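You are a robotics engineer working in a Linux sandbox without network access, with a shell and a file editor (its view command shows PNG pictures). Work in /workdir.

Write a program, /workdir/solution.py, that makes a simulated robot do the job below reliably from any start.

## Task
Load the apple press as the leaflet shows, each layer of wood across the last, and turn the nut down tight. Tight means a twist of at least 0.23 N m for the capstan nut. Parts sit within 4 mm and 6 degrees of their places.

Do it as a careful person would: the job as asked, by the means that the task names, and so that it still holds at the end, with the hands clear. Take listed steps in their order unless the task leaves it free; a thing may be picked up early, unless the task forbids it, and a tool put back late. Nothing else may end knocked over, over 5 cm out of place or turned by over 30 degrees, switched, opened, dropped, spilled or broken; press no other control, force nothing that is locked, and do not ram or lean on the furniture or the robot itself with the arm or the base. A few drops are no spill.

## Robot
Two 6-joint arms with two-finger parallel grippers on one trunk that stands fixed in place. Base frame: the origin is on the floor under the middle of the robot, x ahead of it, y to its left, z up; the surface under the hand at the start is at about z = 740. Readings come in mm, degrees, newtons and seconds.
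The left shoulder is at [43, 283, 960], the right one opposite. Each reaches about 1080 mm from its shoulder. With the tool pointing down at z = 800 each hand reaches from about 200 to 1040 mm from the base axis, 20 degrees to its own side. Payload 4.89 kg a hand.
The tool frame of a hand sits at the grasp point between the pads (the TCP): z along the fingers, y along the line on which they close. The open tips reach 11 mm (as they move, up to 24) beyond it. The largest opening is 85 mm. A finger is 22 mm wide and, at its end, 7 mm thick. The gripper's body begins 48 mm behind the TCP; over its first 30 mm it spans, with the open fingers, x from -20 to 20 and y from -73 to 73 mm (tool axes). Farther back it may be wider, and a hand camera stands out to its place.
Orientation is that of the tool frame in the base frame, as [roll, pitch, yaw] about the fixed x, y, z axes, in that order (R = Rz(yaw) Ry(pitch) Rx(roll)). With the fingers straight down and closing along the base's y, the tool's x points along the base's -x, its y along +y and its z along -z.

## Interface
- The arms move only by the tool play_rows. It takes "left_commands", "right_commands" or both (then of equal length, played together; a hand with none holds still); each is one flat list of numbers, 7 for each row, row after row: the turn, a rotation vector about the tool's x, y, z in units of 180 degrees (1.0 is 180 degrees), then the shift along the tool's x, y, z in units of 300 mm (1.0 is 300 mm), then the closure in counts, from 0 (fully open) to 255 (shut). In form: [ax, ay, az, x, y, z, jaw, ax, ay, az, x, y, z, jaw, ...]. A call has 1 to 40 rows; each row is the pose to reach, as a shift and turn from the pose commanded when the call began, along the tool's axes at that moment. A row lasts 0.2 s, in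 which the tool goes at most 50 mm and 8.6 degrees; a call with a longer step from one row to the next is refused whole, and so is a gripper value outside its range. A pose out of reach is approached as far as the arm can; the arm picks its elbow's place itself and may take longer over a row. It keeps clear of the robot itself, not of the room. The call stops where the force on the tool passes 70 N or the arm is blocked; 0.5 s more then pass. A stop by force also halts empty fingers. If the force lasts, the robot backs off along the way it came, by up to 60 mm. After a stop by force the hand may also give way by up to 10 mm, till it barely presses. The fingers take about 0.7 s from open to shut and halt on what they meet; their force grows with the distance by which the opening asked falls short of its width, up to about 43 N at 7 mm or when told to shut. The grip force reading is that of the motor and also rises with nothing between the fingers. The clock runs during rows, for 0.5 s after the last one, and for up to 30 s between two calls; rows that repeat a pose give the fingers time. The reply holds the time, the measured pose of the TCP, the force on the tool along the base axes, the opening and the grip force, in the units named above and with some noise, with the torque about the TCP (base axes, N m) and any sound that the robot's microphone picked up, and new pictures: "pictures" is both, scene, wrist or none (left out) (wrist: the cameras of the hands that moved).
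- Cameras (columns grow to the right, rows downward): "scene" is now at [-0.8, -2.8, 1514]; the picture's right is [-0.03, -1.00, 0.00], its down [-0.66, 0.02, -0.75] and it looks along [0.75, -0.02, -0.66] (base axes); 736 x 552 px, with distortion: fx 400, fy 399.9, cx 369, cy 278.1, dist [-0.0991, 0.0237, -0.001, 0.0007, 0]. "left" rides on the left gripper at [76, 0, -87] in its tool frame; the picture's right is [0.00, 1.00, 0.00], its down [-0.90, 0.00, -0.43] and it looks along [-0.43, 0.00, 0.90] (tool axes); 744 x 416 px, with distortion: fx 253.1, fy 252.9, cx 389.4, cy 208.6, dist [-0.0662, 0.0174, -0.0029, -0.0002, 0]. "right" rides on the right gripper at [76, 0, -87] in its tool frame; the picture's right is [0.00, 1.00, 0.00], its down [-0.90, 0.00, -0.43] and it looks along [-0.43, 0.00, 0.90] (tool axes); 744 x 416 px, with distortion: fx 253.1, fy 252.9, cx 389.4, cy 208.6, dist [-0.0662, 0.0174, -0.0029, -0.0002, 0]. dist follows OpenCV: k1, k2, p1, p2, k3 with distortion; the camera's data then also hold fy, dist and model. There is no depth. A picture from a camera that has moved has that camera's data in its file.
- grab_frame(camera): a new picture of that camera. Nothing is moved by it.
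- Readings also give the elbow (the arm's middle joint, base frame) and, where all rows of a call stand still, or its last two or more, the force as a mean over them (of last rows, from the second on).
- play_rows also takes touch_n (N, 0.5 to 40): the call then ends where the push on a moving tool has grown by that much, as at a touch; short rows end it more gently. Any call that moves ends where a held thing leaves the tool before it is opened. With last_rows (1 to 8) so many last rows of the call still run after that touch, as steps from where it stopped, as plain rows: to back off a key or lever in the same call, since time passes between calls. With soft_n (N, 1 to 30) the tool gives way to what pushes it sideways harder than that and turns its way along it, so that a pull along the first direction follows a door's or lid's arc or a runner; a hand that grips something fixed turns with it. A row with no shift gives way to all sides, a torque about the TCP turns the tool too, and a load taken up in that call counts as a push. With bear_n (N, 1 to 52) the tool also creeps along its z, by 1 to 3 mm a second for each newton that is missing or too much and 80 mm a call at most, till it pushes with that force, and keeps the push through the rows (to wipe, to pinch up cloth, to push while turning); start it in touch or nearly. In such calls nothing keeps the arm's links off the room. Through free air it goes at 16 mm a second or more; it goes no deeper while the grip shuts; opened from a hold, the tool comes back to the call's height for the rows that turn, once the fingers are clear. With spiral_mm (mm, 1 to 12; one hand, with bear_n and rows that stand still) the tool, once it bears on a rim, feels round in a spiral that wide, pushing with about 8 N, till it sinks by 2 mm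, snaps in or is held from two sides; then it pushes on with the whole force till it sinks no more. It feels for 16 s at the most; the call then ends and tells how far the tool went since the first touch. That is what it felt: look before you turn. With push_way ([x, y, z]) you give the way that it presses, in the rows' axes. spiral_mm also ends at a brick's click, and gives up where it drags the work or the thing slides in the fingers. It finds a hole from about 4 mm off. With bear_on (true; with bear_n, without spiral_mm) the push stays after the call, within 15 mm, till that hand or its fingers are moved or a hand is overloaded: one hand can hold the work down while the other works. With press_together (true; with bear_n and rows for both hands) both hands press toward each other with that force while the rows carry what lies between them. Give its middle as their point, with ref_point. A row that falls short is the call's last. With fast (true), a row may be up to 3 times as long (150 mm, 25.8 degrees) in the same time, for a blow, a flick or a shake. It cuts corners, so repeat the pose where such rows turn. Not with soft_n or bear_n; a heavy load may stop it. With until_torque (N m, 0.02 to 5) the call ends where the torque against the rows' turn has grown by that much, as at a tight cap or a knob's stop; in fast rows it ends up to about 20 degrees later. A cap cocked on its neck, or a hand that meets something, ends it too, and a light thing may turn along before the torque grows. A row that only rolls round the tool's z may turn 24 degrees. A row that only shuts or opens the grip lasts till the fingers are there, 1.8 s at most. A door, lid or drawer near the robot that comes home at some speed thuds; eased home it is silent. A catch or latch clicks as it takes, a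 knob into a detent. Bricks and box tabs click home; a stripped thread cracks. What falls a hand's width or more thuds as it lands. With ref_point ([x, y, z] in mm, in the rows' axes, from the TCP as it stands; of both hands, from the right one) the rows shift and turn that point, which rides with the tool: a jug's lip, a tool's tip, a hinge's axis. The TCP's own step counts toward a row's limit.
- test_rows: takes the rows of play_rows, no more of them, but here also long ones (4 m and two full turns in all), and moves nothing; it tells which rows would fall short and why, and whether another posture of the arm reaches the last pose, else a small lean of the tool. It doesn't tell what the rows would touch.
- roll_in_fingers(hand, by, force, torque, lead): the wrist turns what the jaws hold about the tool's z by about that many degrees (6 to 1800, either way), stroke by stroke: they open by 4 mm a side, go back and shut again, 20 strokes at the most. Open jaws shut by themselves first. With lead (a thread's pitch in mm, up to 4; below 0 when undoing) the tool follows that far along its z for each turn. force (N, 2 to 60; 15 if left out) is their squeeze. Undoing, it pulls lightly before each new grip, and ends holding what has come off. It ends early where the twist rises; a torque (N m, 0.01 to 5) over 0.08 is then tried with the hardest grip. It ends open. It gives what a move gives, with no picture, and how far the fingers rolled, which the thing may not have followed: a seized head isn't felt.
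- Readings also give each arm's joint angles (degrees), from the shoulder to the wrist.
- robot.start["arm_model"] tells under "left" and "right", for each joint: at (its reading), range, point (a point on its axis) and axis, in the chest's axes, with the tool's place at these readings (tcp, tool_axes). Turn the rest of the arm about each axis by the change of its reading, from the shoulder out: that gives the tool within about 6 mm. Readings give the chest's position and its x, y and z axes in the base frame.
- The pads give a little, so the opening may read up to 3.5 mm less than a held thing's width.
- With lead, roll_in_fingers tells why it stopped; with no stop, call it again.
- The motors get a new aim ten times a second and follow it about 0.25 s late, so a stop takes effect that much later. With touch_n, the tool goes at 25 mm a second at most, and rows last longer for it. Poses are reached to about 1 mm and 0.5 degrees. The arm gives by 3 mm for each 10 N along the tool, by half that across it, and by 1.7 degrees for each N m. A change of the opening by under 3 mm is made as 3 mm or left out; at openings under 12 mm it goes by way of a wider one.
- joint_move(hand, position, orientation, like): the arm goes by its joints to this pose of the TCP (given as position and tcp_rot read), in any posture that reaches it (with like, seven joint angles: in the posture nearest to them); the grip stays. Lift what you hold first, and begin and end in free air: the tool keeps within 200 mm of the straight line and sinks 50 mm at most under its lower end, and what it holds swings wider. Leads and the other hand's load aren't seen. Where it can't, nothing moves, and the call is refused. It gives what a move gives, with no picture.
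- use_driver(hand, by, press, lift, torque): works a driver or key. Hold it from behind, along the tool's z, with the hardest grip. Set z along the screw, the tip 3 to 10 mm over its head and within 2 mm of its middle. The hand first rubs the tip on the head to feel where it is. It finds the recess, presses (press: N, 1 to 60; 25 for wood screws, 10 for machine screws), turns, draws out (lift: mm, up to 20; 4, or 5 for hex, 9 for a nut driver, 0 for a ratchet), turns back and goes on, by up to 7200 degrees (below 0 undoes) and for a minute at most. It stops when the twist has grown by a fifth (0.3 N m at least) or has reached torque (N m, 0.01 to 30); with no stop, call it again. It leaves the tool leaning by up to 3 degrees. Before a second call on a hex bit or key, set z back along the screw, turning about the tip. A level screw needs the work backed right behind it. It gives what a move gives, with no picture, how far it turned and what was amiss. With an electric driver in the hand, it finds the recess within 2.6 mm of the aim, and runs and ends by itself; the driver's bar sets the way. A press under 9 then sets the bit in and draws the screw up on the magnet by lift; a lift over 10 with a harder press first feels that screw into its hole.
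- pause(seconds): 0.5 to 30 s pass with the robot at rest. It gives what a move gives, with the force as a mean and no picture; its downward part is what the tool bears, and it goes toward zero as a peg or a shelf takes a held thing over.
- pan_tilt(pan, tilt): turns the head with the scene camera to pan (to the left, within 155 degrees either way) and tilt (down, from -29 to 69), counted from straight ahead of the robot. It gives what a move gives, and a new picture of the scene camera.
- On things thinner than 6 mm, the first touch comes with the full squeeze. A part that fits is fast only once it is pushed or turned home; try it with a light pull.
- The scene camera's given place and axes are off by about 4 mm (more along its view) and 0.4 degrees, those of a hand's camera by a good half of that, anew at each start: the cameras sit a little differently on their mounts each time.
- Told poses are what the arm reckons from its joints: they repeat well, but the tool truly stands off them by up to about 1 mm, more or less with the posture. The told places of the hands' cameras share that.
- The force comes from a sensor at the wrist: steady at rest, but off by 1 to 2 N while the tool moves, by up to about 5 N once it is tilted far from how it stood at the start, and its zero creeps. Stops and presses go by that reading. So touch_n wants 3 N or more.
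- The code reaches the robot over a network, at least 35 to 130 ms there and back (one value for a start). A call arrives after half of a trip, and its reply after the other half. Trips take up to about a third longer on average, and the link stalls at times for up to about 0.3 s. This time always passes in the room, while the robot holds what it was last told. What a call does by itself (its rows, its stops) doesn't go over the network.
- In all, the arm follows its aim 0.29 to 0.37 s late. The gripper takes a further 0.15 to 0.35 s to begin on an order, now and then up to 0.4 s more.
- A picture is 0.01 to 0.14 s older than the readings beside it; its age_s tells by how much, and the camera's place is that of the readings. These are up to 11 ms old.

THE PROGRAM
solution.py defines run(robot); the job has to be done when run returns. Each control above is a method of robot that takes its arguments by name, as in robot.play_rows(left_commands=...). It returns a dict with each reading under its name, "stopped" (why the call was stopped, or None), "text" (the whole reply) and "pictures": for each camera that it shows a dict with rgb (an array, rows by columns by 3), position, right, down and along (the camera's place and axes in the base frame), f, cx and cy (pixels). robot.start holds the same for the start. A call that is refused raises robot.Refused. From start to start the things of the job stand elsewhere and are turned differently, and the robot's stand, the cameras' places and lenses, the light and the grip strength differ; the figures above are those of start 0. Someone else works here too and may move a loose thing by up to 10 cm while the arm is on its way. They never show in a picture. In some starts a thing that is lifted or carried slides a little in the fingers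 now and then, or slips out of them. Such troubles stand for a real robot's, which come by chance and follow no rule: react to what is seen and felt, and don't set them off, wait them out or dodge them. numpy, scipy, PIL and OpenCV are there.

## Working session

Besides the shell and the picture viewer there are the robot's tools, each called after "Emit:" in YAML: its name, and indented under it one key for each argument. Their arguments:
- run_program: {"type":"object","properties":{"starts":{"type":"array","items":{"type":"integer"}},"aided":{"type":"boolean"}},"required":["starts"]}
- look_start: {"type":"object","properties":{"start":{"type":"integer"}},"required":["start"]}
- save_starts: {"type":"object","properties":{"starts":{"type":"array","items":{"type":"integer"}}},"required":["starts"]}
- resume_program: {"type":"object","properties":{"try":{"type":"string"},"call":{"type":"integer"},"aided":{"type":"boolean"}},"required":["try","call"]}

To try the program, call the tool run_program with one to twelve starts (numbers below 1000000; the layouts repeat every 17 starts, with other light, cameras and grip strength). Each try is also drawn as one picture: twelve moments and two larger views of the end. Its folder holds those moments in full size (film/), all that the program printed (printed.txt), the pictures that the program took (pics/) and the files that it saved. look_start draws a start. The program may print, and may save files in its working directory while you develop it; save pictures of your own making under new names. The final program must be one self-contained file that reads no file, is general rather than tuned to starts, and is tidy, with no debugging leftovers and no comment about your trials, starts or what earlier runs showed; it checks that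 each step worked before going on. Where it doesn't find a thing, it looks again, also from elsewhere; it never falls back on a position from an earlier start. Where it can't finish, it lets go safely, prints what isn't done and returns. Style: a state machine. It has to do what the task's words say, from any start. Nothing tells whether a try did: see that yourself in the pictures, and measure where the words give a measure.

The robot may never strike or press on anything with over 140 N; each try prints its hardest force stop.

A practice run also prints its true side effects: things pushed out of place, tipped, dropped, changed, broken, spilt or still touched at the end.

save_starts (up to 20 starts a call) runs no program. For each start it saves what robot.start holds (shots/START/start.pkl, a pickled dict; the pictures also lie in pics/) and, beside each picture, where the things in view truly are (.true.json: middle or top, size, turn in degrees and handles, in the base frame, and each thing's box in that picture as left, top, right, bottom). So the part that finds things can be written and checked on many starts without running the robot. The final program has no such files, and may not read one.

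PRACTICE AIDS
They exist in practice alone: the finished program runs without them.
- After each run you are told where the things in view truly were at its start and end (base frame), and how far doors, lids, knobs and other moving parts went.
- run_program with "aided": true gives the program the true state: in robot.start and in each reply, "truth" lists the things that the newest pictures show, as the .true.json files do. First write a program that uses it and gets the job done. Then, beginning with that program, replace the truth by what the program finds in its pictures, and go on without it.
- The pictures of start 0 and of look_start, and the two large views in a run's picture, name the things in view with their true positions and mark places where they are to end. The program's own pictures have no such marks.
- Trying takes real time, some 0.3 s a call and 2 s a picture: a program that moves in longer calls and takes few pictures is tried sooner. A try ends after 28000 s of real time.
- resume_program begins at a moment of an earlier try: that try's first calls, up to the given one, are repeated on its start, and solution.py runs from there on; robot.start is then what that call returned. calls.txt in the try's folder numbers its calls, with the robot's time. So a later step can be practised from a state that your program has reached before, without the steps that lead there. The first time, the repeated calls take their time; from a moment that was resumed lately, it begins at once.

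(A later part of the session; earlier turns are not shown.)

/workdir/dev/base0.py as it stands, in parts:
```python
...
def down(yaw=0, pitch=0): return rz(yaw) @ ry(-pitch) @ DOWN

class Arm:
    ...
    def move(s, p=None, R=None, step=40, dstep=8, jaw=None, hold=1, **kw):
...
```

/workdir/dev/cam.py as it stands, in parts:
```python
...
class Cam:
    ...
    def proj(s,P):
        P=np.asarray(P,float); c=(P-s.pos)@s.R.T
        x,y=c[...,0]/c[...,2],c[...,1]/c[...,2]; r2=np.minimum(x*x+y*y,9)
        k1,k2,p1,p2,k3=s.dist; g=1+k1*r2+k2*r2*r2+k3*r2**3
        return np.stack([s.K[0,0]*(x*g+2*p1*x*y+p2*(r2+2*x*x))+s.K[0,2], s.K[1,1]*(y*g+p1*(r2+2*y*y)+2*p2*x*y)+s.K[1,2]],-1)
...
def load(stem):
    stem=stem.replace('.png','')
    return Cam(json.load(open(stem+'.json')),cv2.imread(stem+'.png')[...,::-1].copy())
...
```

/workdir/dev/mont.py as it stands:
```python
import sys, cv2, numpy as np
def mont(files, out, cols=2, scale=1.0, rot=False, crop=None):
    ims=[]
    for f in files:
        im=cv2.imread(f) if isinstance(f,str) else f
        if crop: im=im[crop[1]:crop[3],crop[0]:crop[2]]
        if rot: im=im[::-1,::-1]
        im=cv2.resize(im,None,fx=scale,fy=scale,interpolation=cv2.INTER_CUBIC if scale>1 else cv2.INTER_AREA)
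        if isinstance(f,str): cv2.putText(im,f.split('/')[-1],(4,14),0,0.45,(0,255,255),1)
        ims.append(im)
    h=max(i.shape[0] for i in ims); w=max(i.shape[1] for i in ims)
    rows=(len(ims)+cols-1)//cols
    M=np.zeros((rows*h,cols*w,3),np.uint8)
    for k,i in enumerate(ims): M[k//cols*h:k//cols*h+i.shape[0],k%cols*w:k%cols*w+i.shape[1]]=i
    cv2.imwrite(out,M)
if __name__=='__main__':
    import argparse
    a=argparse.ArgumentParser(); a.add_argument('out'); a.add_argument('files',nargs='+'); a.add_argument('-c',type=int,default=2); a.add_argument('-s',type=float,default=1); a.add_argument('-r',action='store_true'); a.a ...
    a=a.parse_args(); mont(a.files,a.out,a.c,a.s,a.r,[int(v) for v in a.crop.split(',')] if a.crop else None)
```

View /workdir/w/leaflet.png

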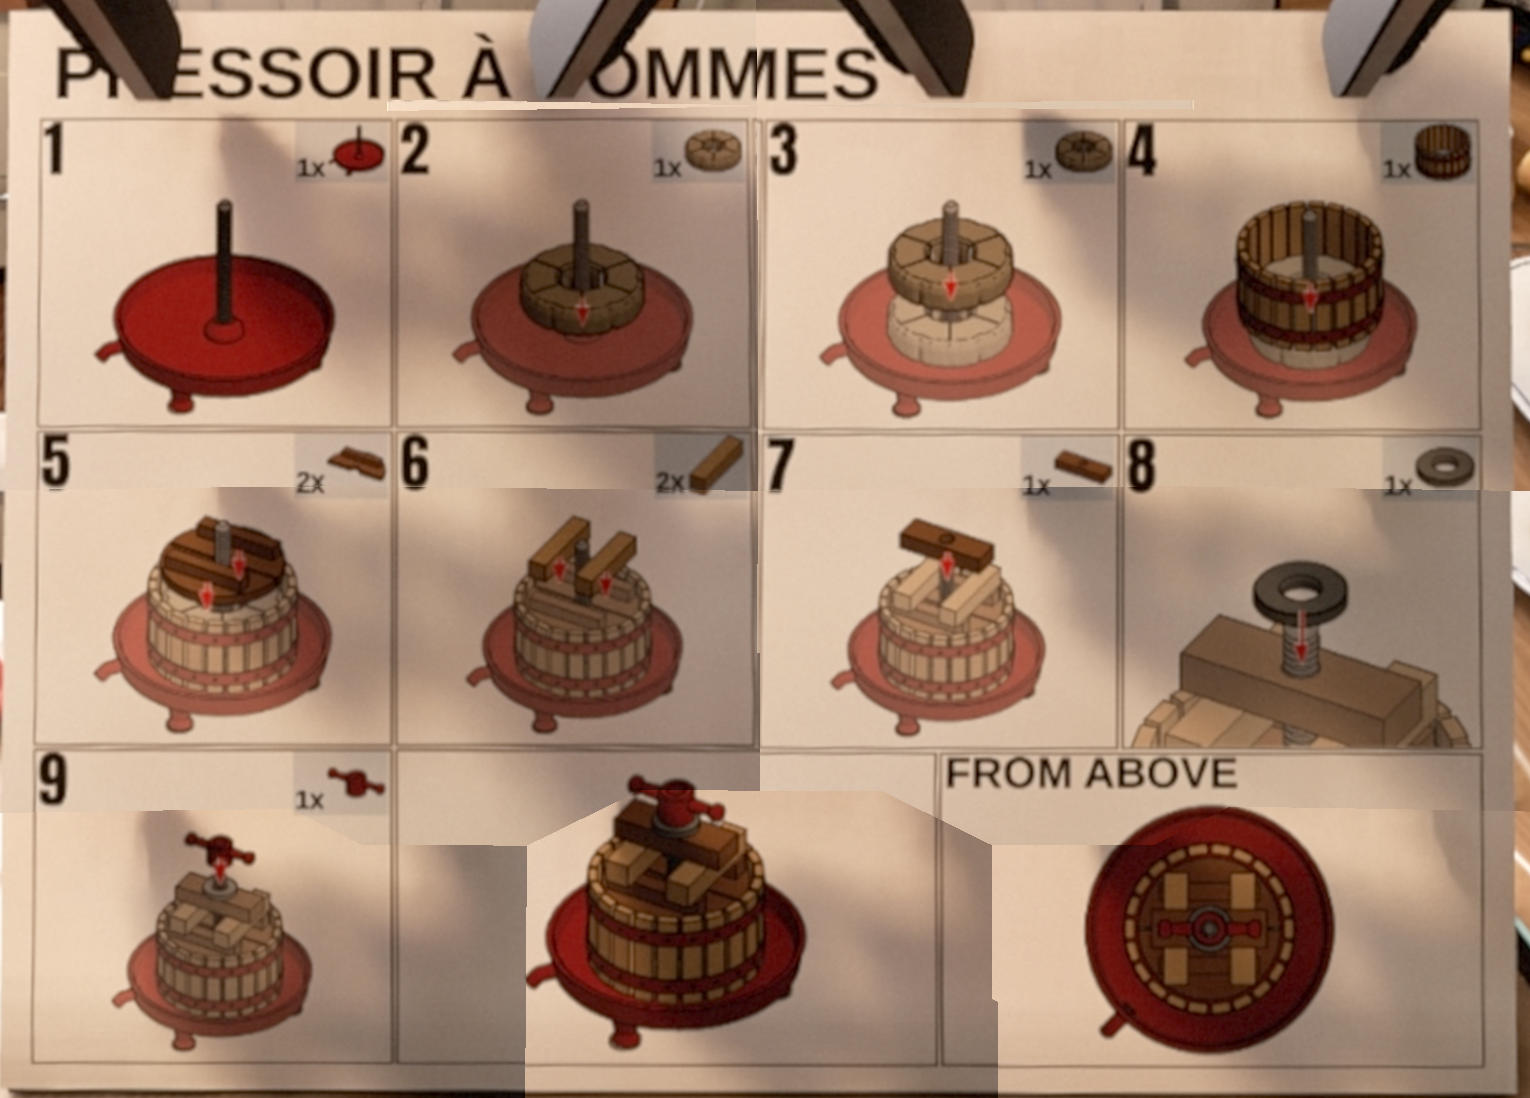

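```bash
cd /workdir; python3 - <<'E'
import sys,glob; sys.path.insert(0,'dev')
from cam import *
fs=sorted(glob.glob('runs/004_start4/pics/*_right.png'))[1:]
S=10
outs=[]
for f,u0,v0 in ((fs[-1],296,217),(fs[-2],140,212)):
    u,v=np.meshgrid(u0+np.arange(0,85,1/S),v0+np.arange(0,85,1/S))
    up=np.array([0.488,0,0.873])
    P=np.array([836,-198,743])+(302-v)[...,None]*up+u[...,None]*np.array([0,-1,0])
    c=load(f);uv=c.proj(P).astype(np.float32)
    im=cv2.remap(c.rgb,uv[...,0],uv[...,1],cv2.INTER_LANCZOS4)
    outs.append(np.clip(255*(im/170.)**0.6,0,255).astype(np.uint8))
cv2.imwrite('w/a.png',np.hstack(outs)[...,::-1])
E
```

```text
(no output)
```

View /workdir/w/a.png

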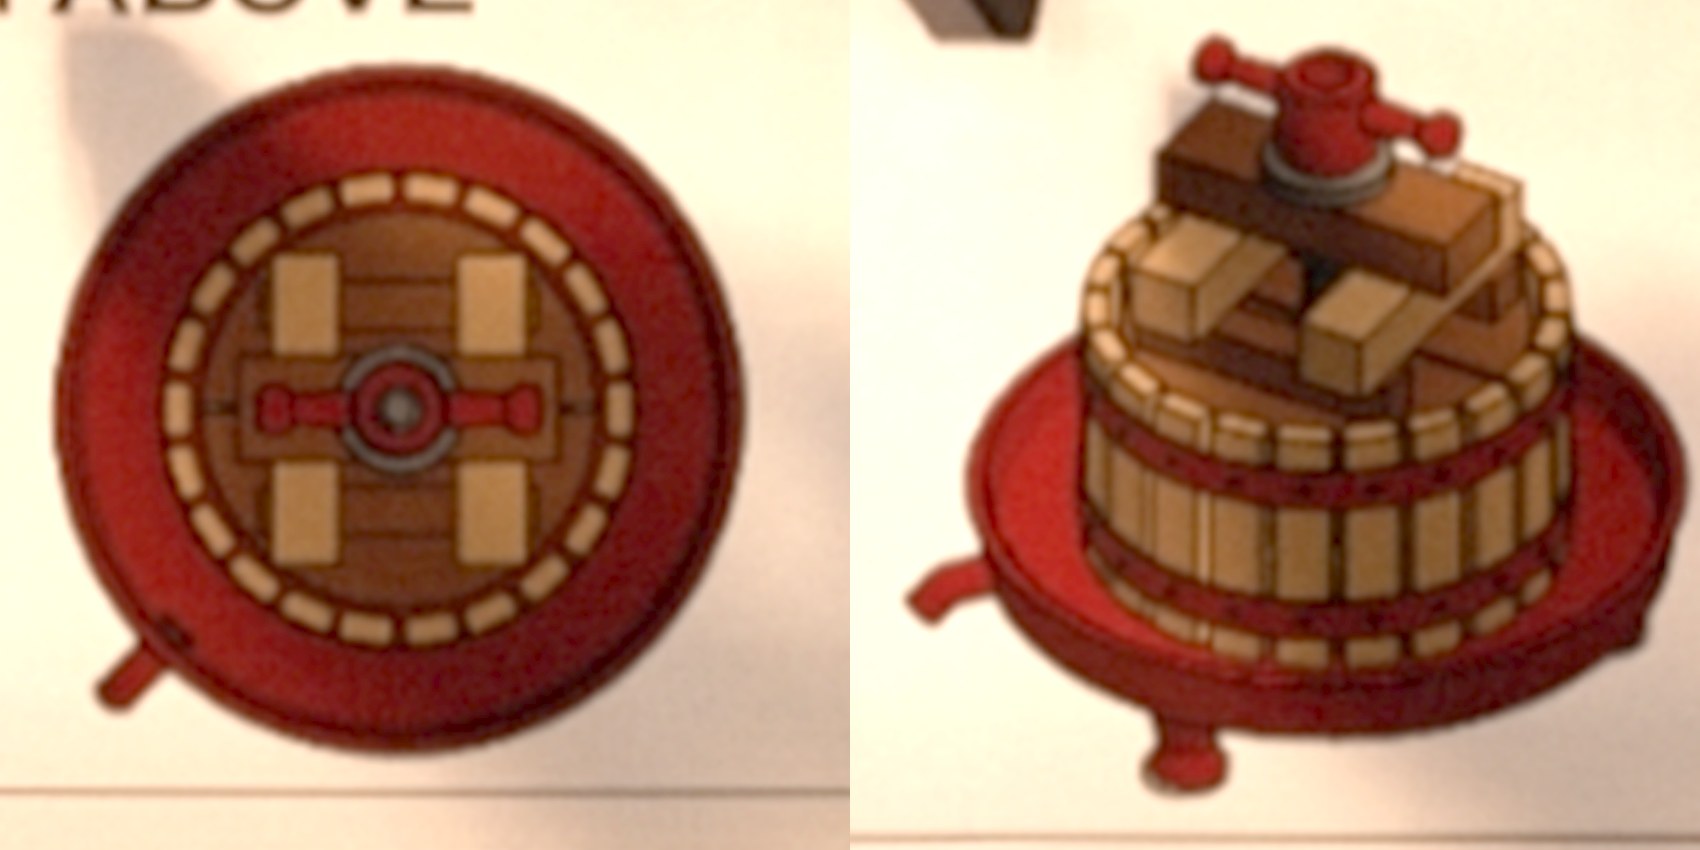

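View /workdir/runs/004_start4/film.png

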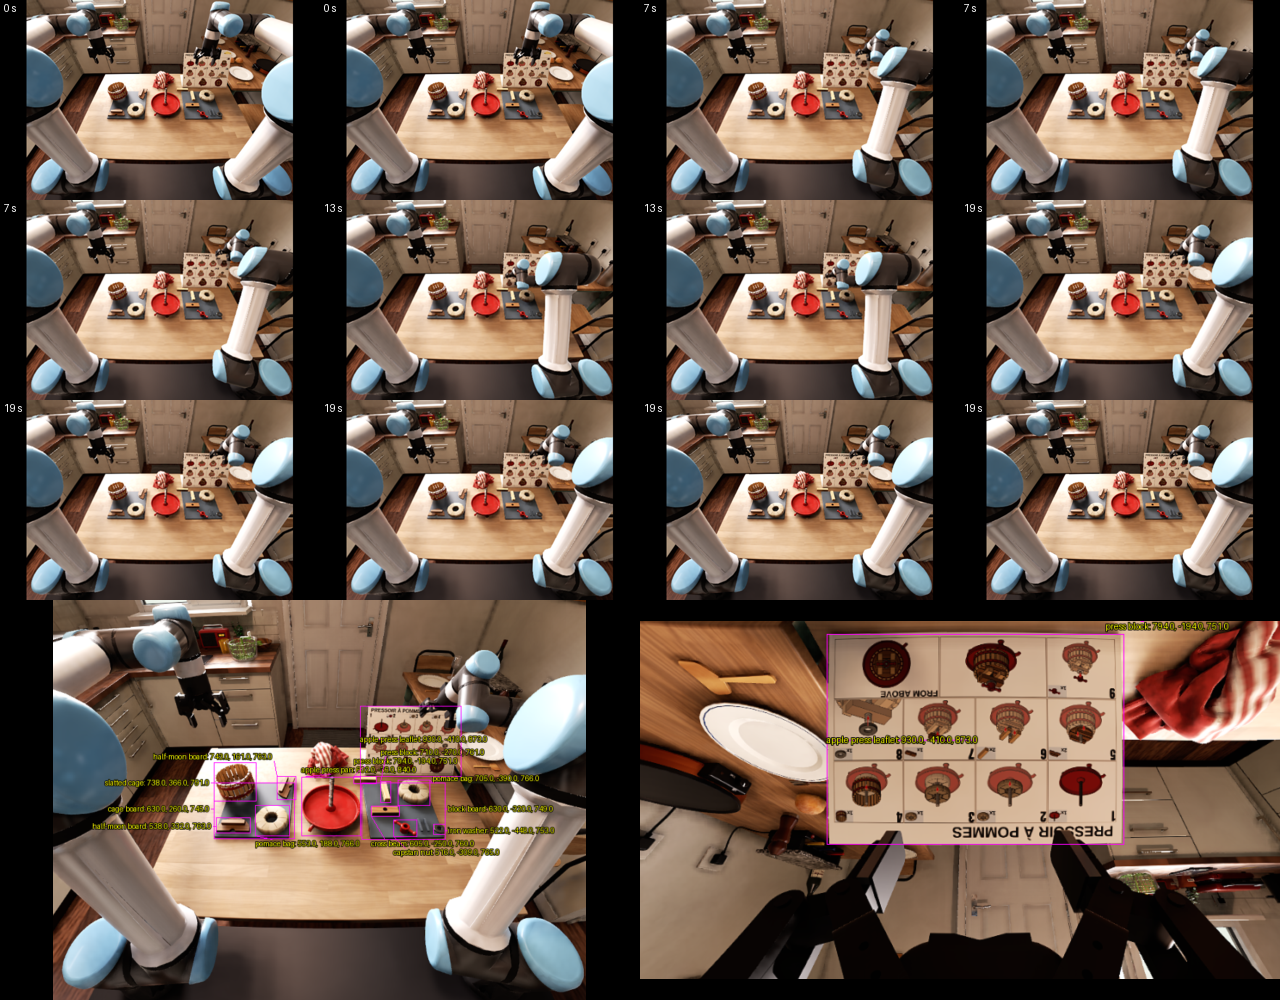

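```bash
cd /workdir
cat dev/base0.py > solution.py; cat >> solution.py <<'E'

def run(robot):
    R = Arm(robot, 'right'); L = Arm(robot, 'left')
    def view(a, P, d, yaw, elev):
        Rt = down(yaw, elev - 25.5)
        look = Rt @ np.array([-0.43 - .2, 0, 0.9]); look /= np.linalg.norm(look)
        c = np.array(P) - d * look
        p = c - Rt @ np.array([76, 0, -87])
        if np.linalg.norm(p - a.p) > 150 and a.p[2] < 1000:
            a.move([a.p[0], a.p[1], max(a.p[2], 900)], hold=0)
        a.move(p, Rt, hold=2, pictures='wrist')
    for P in ([516, -309, 765], [522, -430, 753], [605, -250, 760], [710, -270, 761], [705, -390, 770]):
        view(R, P, 150, 0, 25.5)
    view(R, [516, -309, 765], 160, 47, 70)
    view(R, [522, -430, 753], 160, 0, 70)
    view(R, [705, -390, 770], 200, 0, 70)
    R.move([500, -300, 1050], down(0,0))
    view(R, [602, -36, 800], 300, 0, 25.5)
    R.move([450, -150, 1050], down(0,0))
    view(R, [602, -36, 850], 250, 0, 85)
    view(R, [602, -36, 910], 160, 0, 85)
    view(R, [602, -36, 780], 260, 0, 70)
    R.move([450, -300, 1050], down(0,0))
    view(L, [538, 332, 765], 160, 0, 25.5)
    view(L, [538, 332, 765], 180, 0, 70)
    view(L, [553, 188, 770], 170, 0, 25.5)
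    view(L, [743, 161, 765], 160, 0, 25.5)
    L.move([700, 300, 1000], down(0,0))
    view(L, [738, 366, 800], 230, 0, 25.5)
    view(L, [738, 366, 800], 230, 0, 75)
E
```

```text
(no output)
```

Emit:
run_program:
  starts: [4]
  aided: true

```text
start 4: the program ran to its end; ended at 56 s after 27 calls; force stops 1, the hardest at 85 N; side effects: none; picture: runs/005_start4/film.png
truly, at the start (base frame, mm): apple press pan middle [602.0, -36.0, 840.0], turned -82.0 degrees; slatted cage middle [738.0, 366.0, 791.0], turned -79.0 degrees; pomace bag middle [553.0, 188.0, 766.0], turned -90.0 degrees; pomace bag middle [705.0, -390.0, 766.0], turned -90.0 degrees; half-moon board middle [538.0, 332.0, 763.0], turned -90.0 degrees; press block middle [794.0, -194.0, 751.0], turned -1.0 degrees; half-moon board middle [743.0, 161.0, 763.0], turned -12.0 degrees; press block middle [710.0, -270.0, 761.0], turned -90.0 degrees; cross beam middle [605.0, -250.0, 760.0], turned -90.0 degrees; iron washer middle [522.0, -448.0, 753.0], turned -48.0 degrees; capstan nut middle [516.0, -309.0, 765.0], turned 47.0 degrees; block board middle [630.0, -320.0, 749.0], turned -90.0 degrees; cage board middle [630.0, 260.0, 745.0], turned -90.0 degrees; apple press leaflet middle [930.0, -410.0, 873.0], turned -90.0 degrees
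truly, at the end (base frame, mm): apple press pan middle [602.0, -36.0, 840.0], turned -82.0 degrees; slatted cage middle [738.0, 366.0, 791.0], turned -79.0 degrees; pomace bag middle [553.0, 188.0, 766.0], turned -90.0 degrees; pomace bag middle [731.0, -368.0, 766.0], turned -90.0 degrees; half-moon board middle [538.0, 332.0, 763.0], turned -90.0 degrees; press block middle [814.0, -184.0, 751.0], turned 1.0 degrees; half-moon board middle [743.0, 161.0, 763.0], turned -12.0 degrees; press block middle [738.0, -246.0, 761.0], turned -90.0 degrees; cross beam middle [633.0, -227.0, 760.0], turned -90.0 degrees; iron washer middle [549.0, -432.0, 753.0], turned -53.0 degrees; capstan nut middle [546.0, -261.0, 765.0], turned 89.0 degrees; cage board middle [630.0, 260.0, 745.0], turned -90.0 degrees; block board middle [656.0, -299.0, 749.0], turned -90.0 degrees
4, 1.7, 3.2] T [0.07, 0.03, 0.02] w 86.1 2.9 stop stopped in row 4 (right hand): the force on the tool passed its limit at 85 N (the readings are from after the stop); the commanded pose is now the measured one t 20.9
right to [ 500. -300. 1050.] at [ 498.1 -299.4 1050.8] [-179.6, 0.3, 179.9] F [0.4, -0.1, -0.2] T [0.01, 0.04, -0.02] w 85.3 0.0 stop None t 23.5
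right to [506.  -36.  958.8] at [505.6 -35.5 958.6] [-179.9, 0.0, 179.9] F [0.3, 0.6, -0.5] T [-0.09, 0.01, 0.0] w 85.3 0.0 stop None t 26.1
right to [ 450. -150. 1050.] at [ 449.4 -148.7 1049.8] [-180.0, 0.1, 179.9] F [0.4, 0.3, -0.2] T [-0.03, 0.06, -0.02] w 85.3 0.0 stop None t 27.9
right to [466.3 -36.  851.7] at [466.5 -35.6 851.1] [-179.4, 59.4, -179.7] F [2.8, -0.4, -2.8] T [0.0, -0.16, 0.04] w 85.3 0.1 stop None t 30.6
right to [556.  -36.  918.8] at [556.2 -35.8 918.7] [-179.5, 59.4, -179.7] F [2.6, 0.3, -3.5] T [-0.07, -0.24, -0.08] w 85.3 0.2 stop None t 32.4
right to [461.5 -36.  818.6] at [461.5 -35.7 818.3] [-179.7, 44.7, -179.8] F [2.5, -0.3, -2.2] T [0.0, 0.02, 0.01] w 85.3 0.0 stop None t 34.4
right to [ 450. -300. 1050.] at [ 448.4 -299.4 1049.7] [179.9, 0.2, 179.8] F [0.6, 0.7, -0.3] T [-0.1, 0.08, -0.03] w 85.3 0.1 stop None t 37.1
left to [522.2 332.  809.1] at [521.4 332.7 809.3] [180.0, 0.0, -180.0] F [0.3, -0.9, 0.3] T [0.13, 0.03, 0.01] w 85.3 0.0 stop None t 40.1
left to [476.2 332.  789. ] at [476.2 332.9 789. ] [179.8, 44.4, 180.0] F [1.0, -1.0, -1.0] T [0.15, 0.02, 0.08] w 85.3 0.0 stop None t 42.5
left to [476.2 332.  900. ] at [475.5 332.  900.2] [179.8, 44.4, 180.0] F [0.7, -1.3, -1.7] T [0.19, -0.06, 0.12] w 85.3 0.1 stop None t 43.9
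left to [531.5 188.  822.3] at [530.8 188.4 822.4] [179.7, 0.1, 180.0] F [-0.4, -0.3, 0.1] T [0.03, -0.07, 0.0] w 85.3 0.1 stop None t 46.2
left to [531.5 188.  900. ] at [531.3 188.2 900.1] [179.7, 0.2, 180.0] F [-0.3, -0.4, -0.5] T [0.07, -0.04, -0.01] w 85.3 0.0 stop None t 47.4
left to [727.2 161.  809.1] at [727.1 161.4 808.7] [179.7, 0.1, 180.0] F [0.2, -0.6, -0.1] T [0.09, 0.02, 0.01] w 85.3 0.1 stop None t 49.8
left to [ 700.  300. 1000.] at [ 699.9  300.1 1000. ] [179.8, -0.1, -180.0] F [-0.2, -0.8, 0.1] T [0.11, -0.04, -0.01] w 85.3 0.0 stop None t 52.0
left to [682.1 366.  901.4] at [682.2 366.1 901.9] [179.8, -0.1, -180.0] F [0.0, -0.7, 0.2] T [0.11, 0.0, 0.0] w 85.3 0.1 stop None t 53.7
left to [624.6 366.  823.4] at [624.5 366.2 823.8] [179.7, 49.5, 179.7] F [0.8, -1.0, -0.6] T [0.16, 0.03, 0.1] w 85.3 0.1 stop None t 56.3
```

```bash
cd /workdir; head -14 runs/005_start4/printed.txt | cut -c1-170; F=$(ls runs/005_start4/pics/*_right.png | tail -n +2); echo $F; python3 dev/mont.py w/a.png $(echo $F | cut -d' ' -f1-6) -c 2 -s 1.5 --crop 140,0,640,280;  python3 dev/mont.py w/b.png $(echo $F | cut -d' ' -f7-12) -c 2 -s 1.5 --crop 140,0,640,300 -r; python3 dev/mont.py w/c.png $(ls runs/005_start4/pics/*_left.png | tail -n +2) -c 2 -s 1.5 --crop 140,0,640,300 -r
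```

```text
right to [ 506.  -309.   800.9] at [ 506.1 -309.2  800.9] [-180.0, 0.0, 179.9] F [0.8, 0.7, 0.5] T [-0.1, 0.11, 0.0] w 85.3 0.1 stop None t 2.9
right to [ 512.  -430.   788.9] at [ 512.3 -430.   788.8] [-180.0, 0.0, -180.0] F [0.5, 0.6, 0.0] T [-0.07, 0.07, 0.0] w 85.3 0.0 stop None t 4.9
right to [ 512. -430.  900.] at [ 512.2 -430.   900.9] [-180.0, 0.1, 179.9] F [0.8, 0.6, 0.1] T [-0.08, 0.1, -0.02] w 85.3 0.2 stop None t 6.3
right to [ 595.  -250.   795.9] at [ 594.5 -249.4  795.7] [-180.0, 0.0, -180.0] F [-0.7, 0.1, 0.1] T [-0.02, -0.1, 0.01] w 85.3 0.1 stop None t 8.7
right to [ 700.  -270.   796.9] at [ 700.  -269.9  796.6] [-180.0, 0.0, -180.0] F [0.2, 0.3, 0.0] T [-0.07, 0.02, -0.02] w 85.3 0.2 stop None t 10.5
right to [ 695.  -390.   805.9] at [ 694.9 -389.9  806.3] [-180.0, 0.0, -180.0] F [0.5, 0.3, -0.6] T [-0.05, 0.08, -0.02] w 85.3 0.0 stop None t 12.4
right to [ 695. -390.  900.] at [ 695.1 -389.7  900.4] [-180.0, 0.0, 179.9] F [-0.2, 0.7, -0.3] T [-0.12, -0.03, -0.02] w 85.3 0.0 stop None t 13.8
right to [ 487.3 -339.8  785.4] at [ 487.5 -339.5  785.5] [-179.8, 44.5, -132.8] F [1.3, 0.6, -2.4] T [0.11, -0.09, 0.02] w 85.3 0.0 stop None t 16.6
right to [ 479.9 -430.   773.4] at [ 483.3 -395.3  778. ] [-179.9, 44.4, -161.6] F [2.0, 0.4, -2.0] T [0.02, -0.01, 0.0] w 85.3 0.1 stop None t 18.2
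right to [ 479.9 -430.   900. ] at [ 483.1 -395.1  784.5] [-179.8, 44.5, -161.6] F [1.8, 0.7, -1.8] T [-0.04, 0.0, -0.04] w 85.3 0.0 stop None t 19.2
right to [ 623.5 -390.   797.7] at [ 536.2 -360.5  764.9] [-179.5, 46.1, -160.9] F [-0.4, 1.7, 3.2] T [0.07, 0.03, 0.02] w 86.1 2.9 stop stopped in row 4 (right hand): th
right to [ 500. -300. 1050.] at [ 498.1 -299.4 1050.8] [-179.6, 0.3, 179.9] F [0.4, -0.1, -0.2] T [0.01, 0.04, -0.02] w 85.3 0.0 stop None t 23.5
right to [506.  -36.  958.8] at [505.6 -35.5 958.6] [-179.9, 0.0, 179.9] F [0.3, 0.6, -0.5] T [-0.09, 0.01, 0.0] w 85.3 0.0 stop None t 26.1
right to [ 450. -150. 1050.] at [ 449.4 -148.7 1049.8] [-180.0, 0.1, 179.9] F [0.4, 0.3, -0.2] T [-0.03, 0.06, -0.02] w 85.3 0.0 stop None t 27.9
runs/005_start4/pics/001_right.png runs/005_start4/pics/002_right.png runs/005_start4/pics/005_right.png runs/005_start4/pics/006_right.png runs/005_start4/pics/007_right.png runs/005_start4/pics/010_right.png runs/005_start4/pics/011_right.png runs/005_start4/pics/014_right.png runs/005_start4/pics/017_right.png runs/005_start4/pics/019_right.png runs/005_start4/pics/021_right.png runs/005_start4/pics/022_right.png
```

View /workdir/w/a.png

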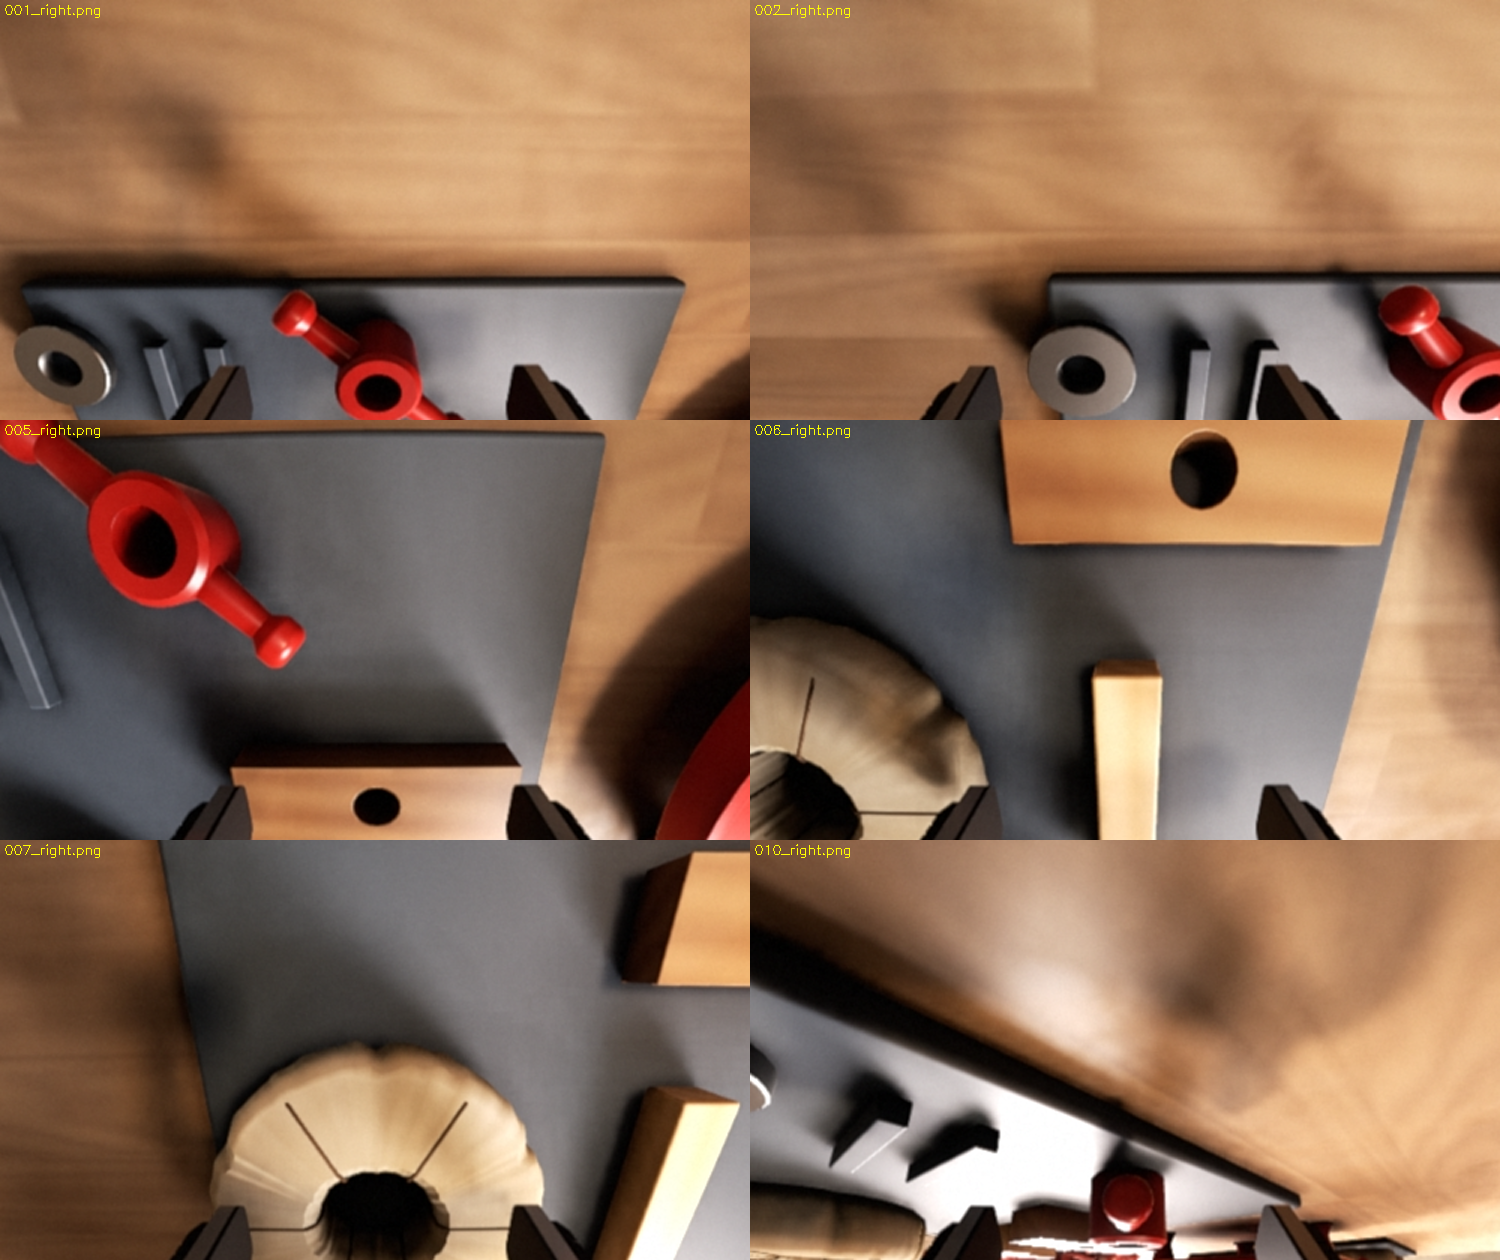

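View /workdir/w/b.png

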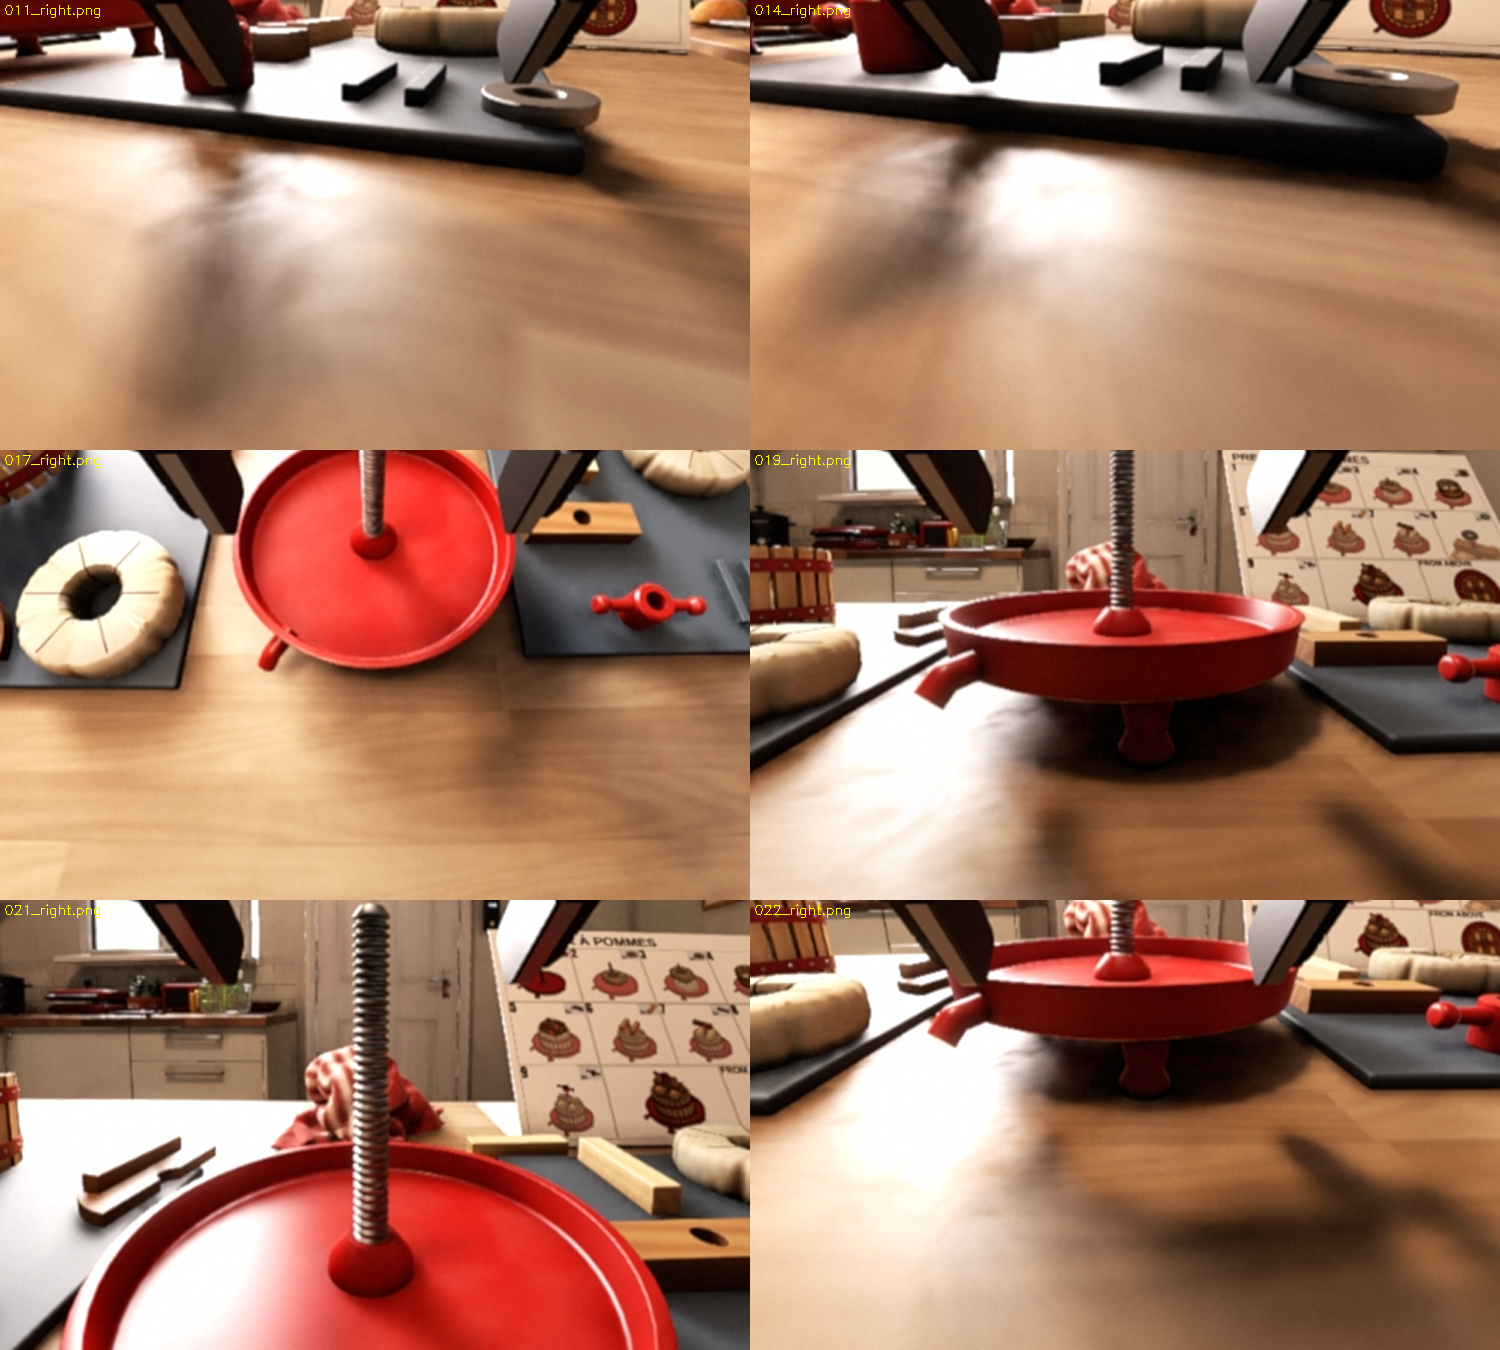

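View /workdir/w/c.png

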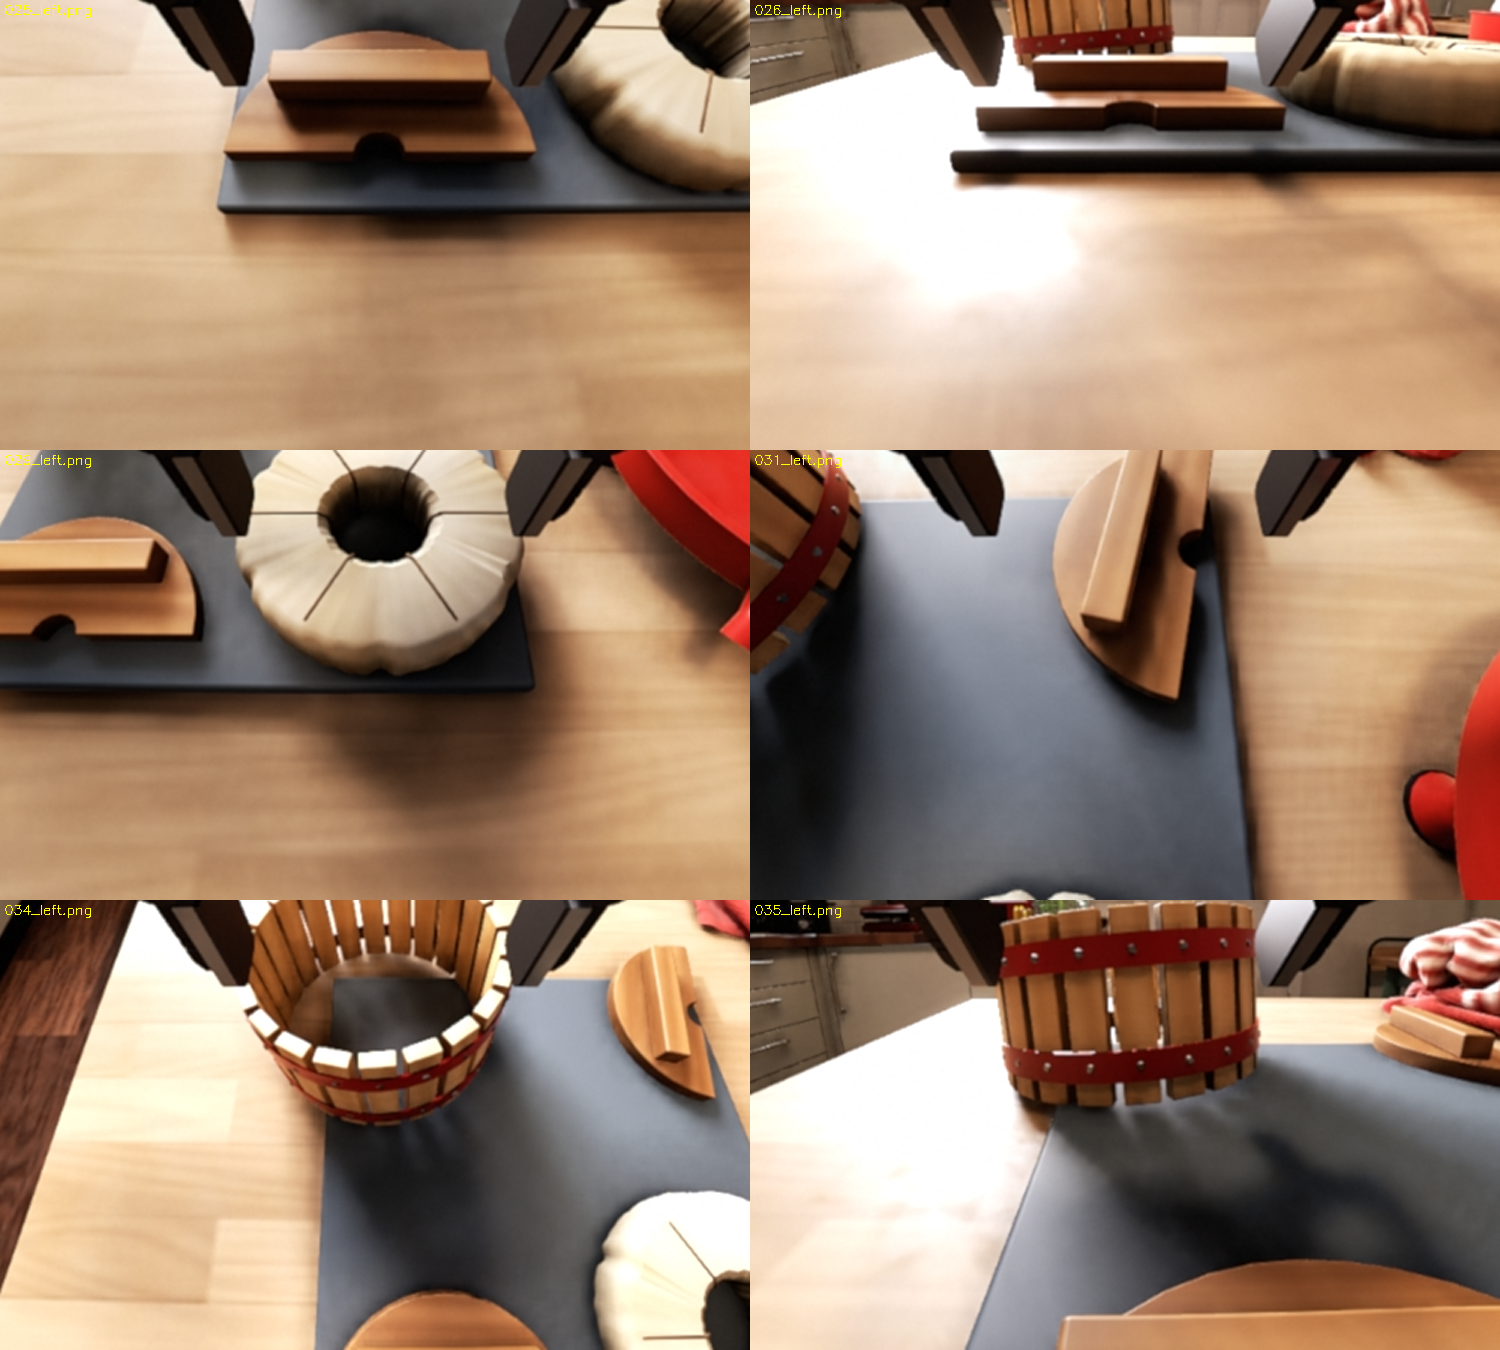

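```bash
cd /workdir; cat >> dev/cam.py <<'E'
def ortho(c,O,U,V,ur,vr,S=6,grid=10,gamma=0.8):
    u,v=np.meshgrid(np.arange(ur[0],ur[1],1/S),np.arange(vr[1],vr[0],-1/S))
    P=np.array(O,float)+u[...,None]*np.array(U,float)+v[...,None]*np.array(V,float)
    uv=c.proj(P).astype(np.float32)
    im=cv2.remap(c.rgb,uv[...,0],uv[...,1],cv2.INTER_CUBIC)[...,::-1]
    im=(255*(im/255.)**gamma).astype(np.uint8).copy()
    if grid:
        ov=im.copy()
        for a in range(int(np.ceil(ur[0]/grid))*grid,int(ur[1]),grid):
            x=int(round((a-ur[0])*S)); cv2.line(ov,(x,0),(x,im.shape[0]),(255,255,0),1); cv2.putText(im,str(a),(x+1,10),0,0.33,(0,255,0),1);cv2.putText(ov,str(a),(x+1,10),0,0.33,(0,255,0),1)
        for a in range(int(np.ceil(vr[0]/grid))*grid,int(vr[1]),grid):
            y=int(round((vr[1]-a)*S)); cv2.line(ov,(0,y),(im.shape[1],y),(255,255,0),1); cv2.putText(im,str(a),(1,y-1),0,0.33,(0,255,0),1);cv2.putText(ov,str(a),(1,y-1),0,0.33,(0,255,0),1)
        im=cv2.addWeighted(im,0.65,ov,0.35,0)
    return im
E
python3 - <<'E'
import sys; sys.path.insert(0,'dev')
from cam import *; from mont import mont
D='runs/005_start4/pics/'
a=ortho(load(D+'021_right'),[602,-36,0],[0,-1,0],[0,0,1],(-30,30),(780,950),6)
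b=ortho(load(D+'019_right'),[602,-36,0],[0,-1,0],[0,0,1],(-125,125),(735,870),4)
c=ortho(load(D+'026_left'),[506.5,332,0],[0,-1,0],[0,0,1],(-70,70),(740,790),7)
H=max(a.shape[0],b.shape[0]+c.shape[0]);M=np.zeros((H,a.shape[1]+1000,3),np.uint8)
M[:a.shape[0],:a.shape[1]]=a;M[:b.shape[0],a.shape[1]:a.shape[1]+b.shape[1]]=b;M[b.shape[0]:b.shape[0]+c.shape[0],a.shape[1]:a.shape[1]+c.shape[1]]=c
cv2.imwrite('w/a.png',M)
E
cat dev/base0.py > solution.py; cat >> solution.py <<'E'

def run(robot):
    R = Arm(robot, 'right'); L = Arm(robot, 'left')
    R.move([600, -120, 1100], down(0,0))
    L.move([600, 80, 1200], down(-90, 64.5))
    for jaw in (0, 128, 207, 255):
        R.move(jaw=jaw, hold=5, pictures='wrist')
        robot.grab_frame(camera='left')
    R.move(R=down(90,0), hold=2, pictures='scene')
    robot.grab_frame(camera='left')
    R.move(R=down(-90,0), jaw=128, hold=2, pictures='scene')
    robot.grab_frame(camera='left')
    print(R.last['text'])
E
```

```text
(no output)
```

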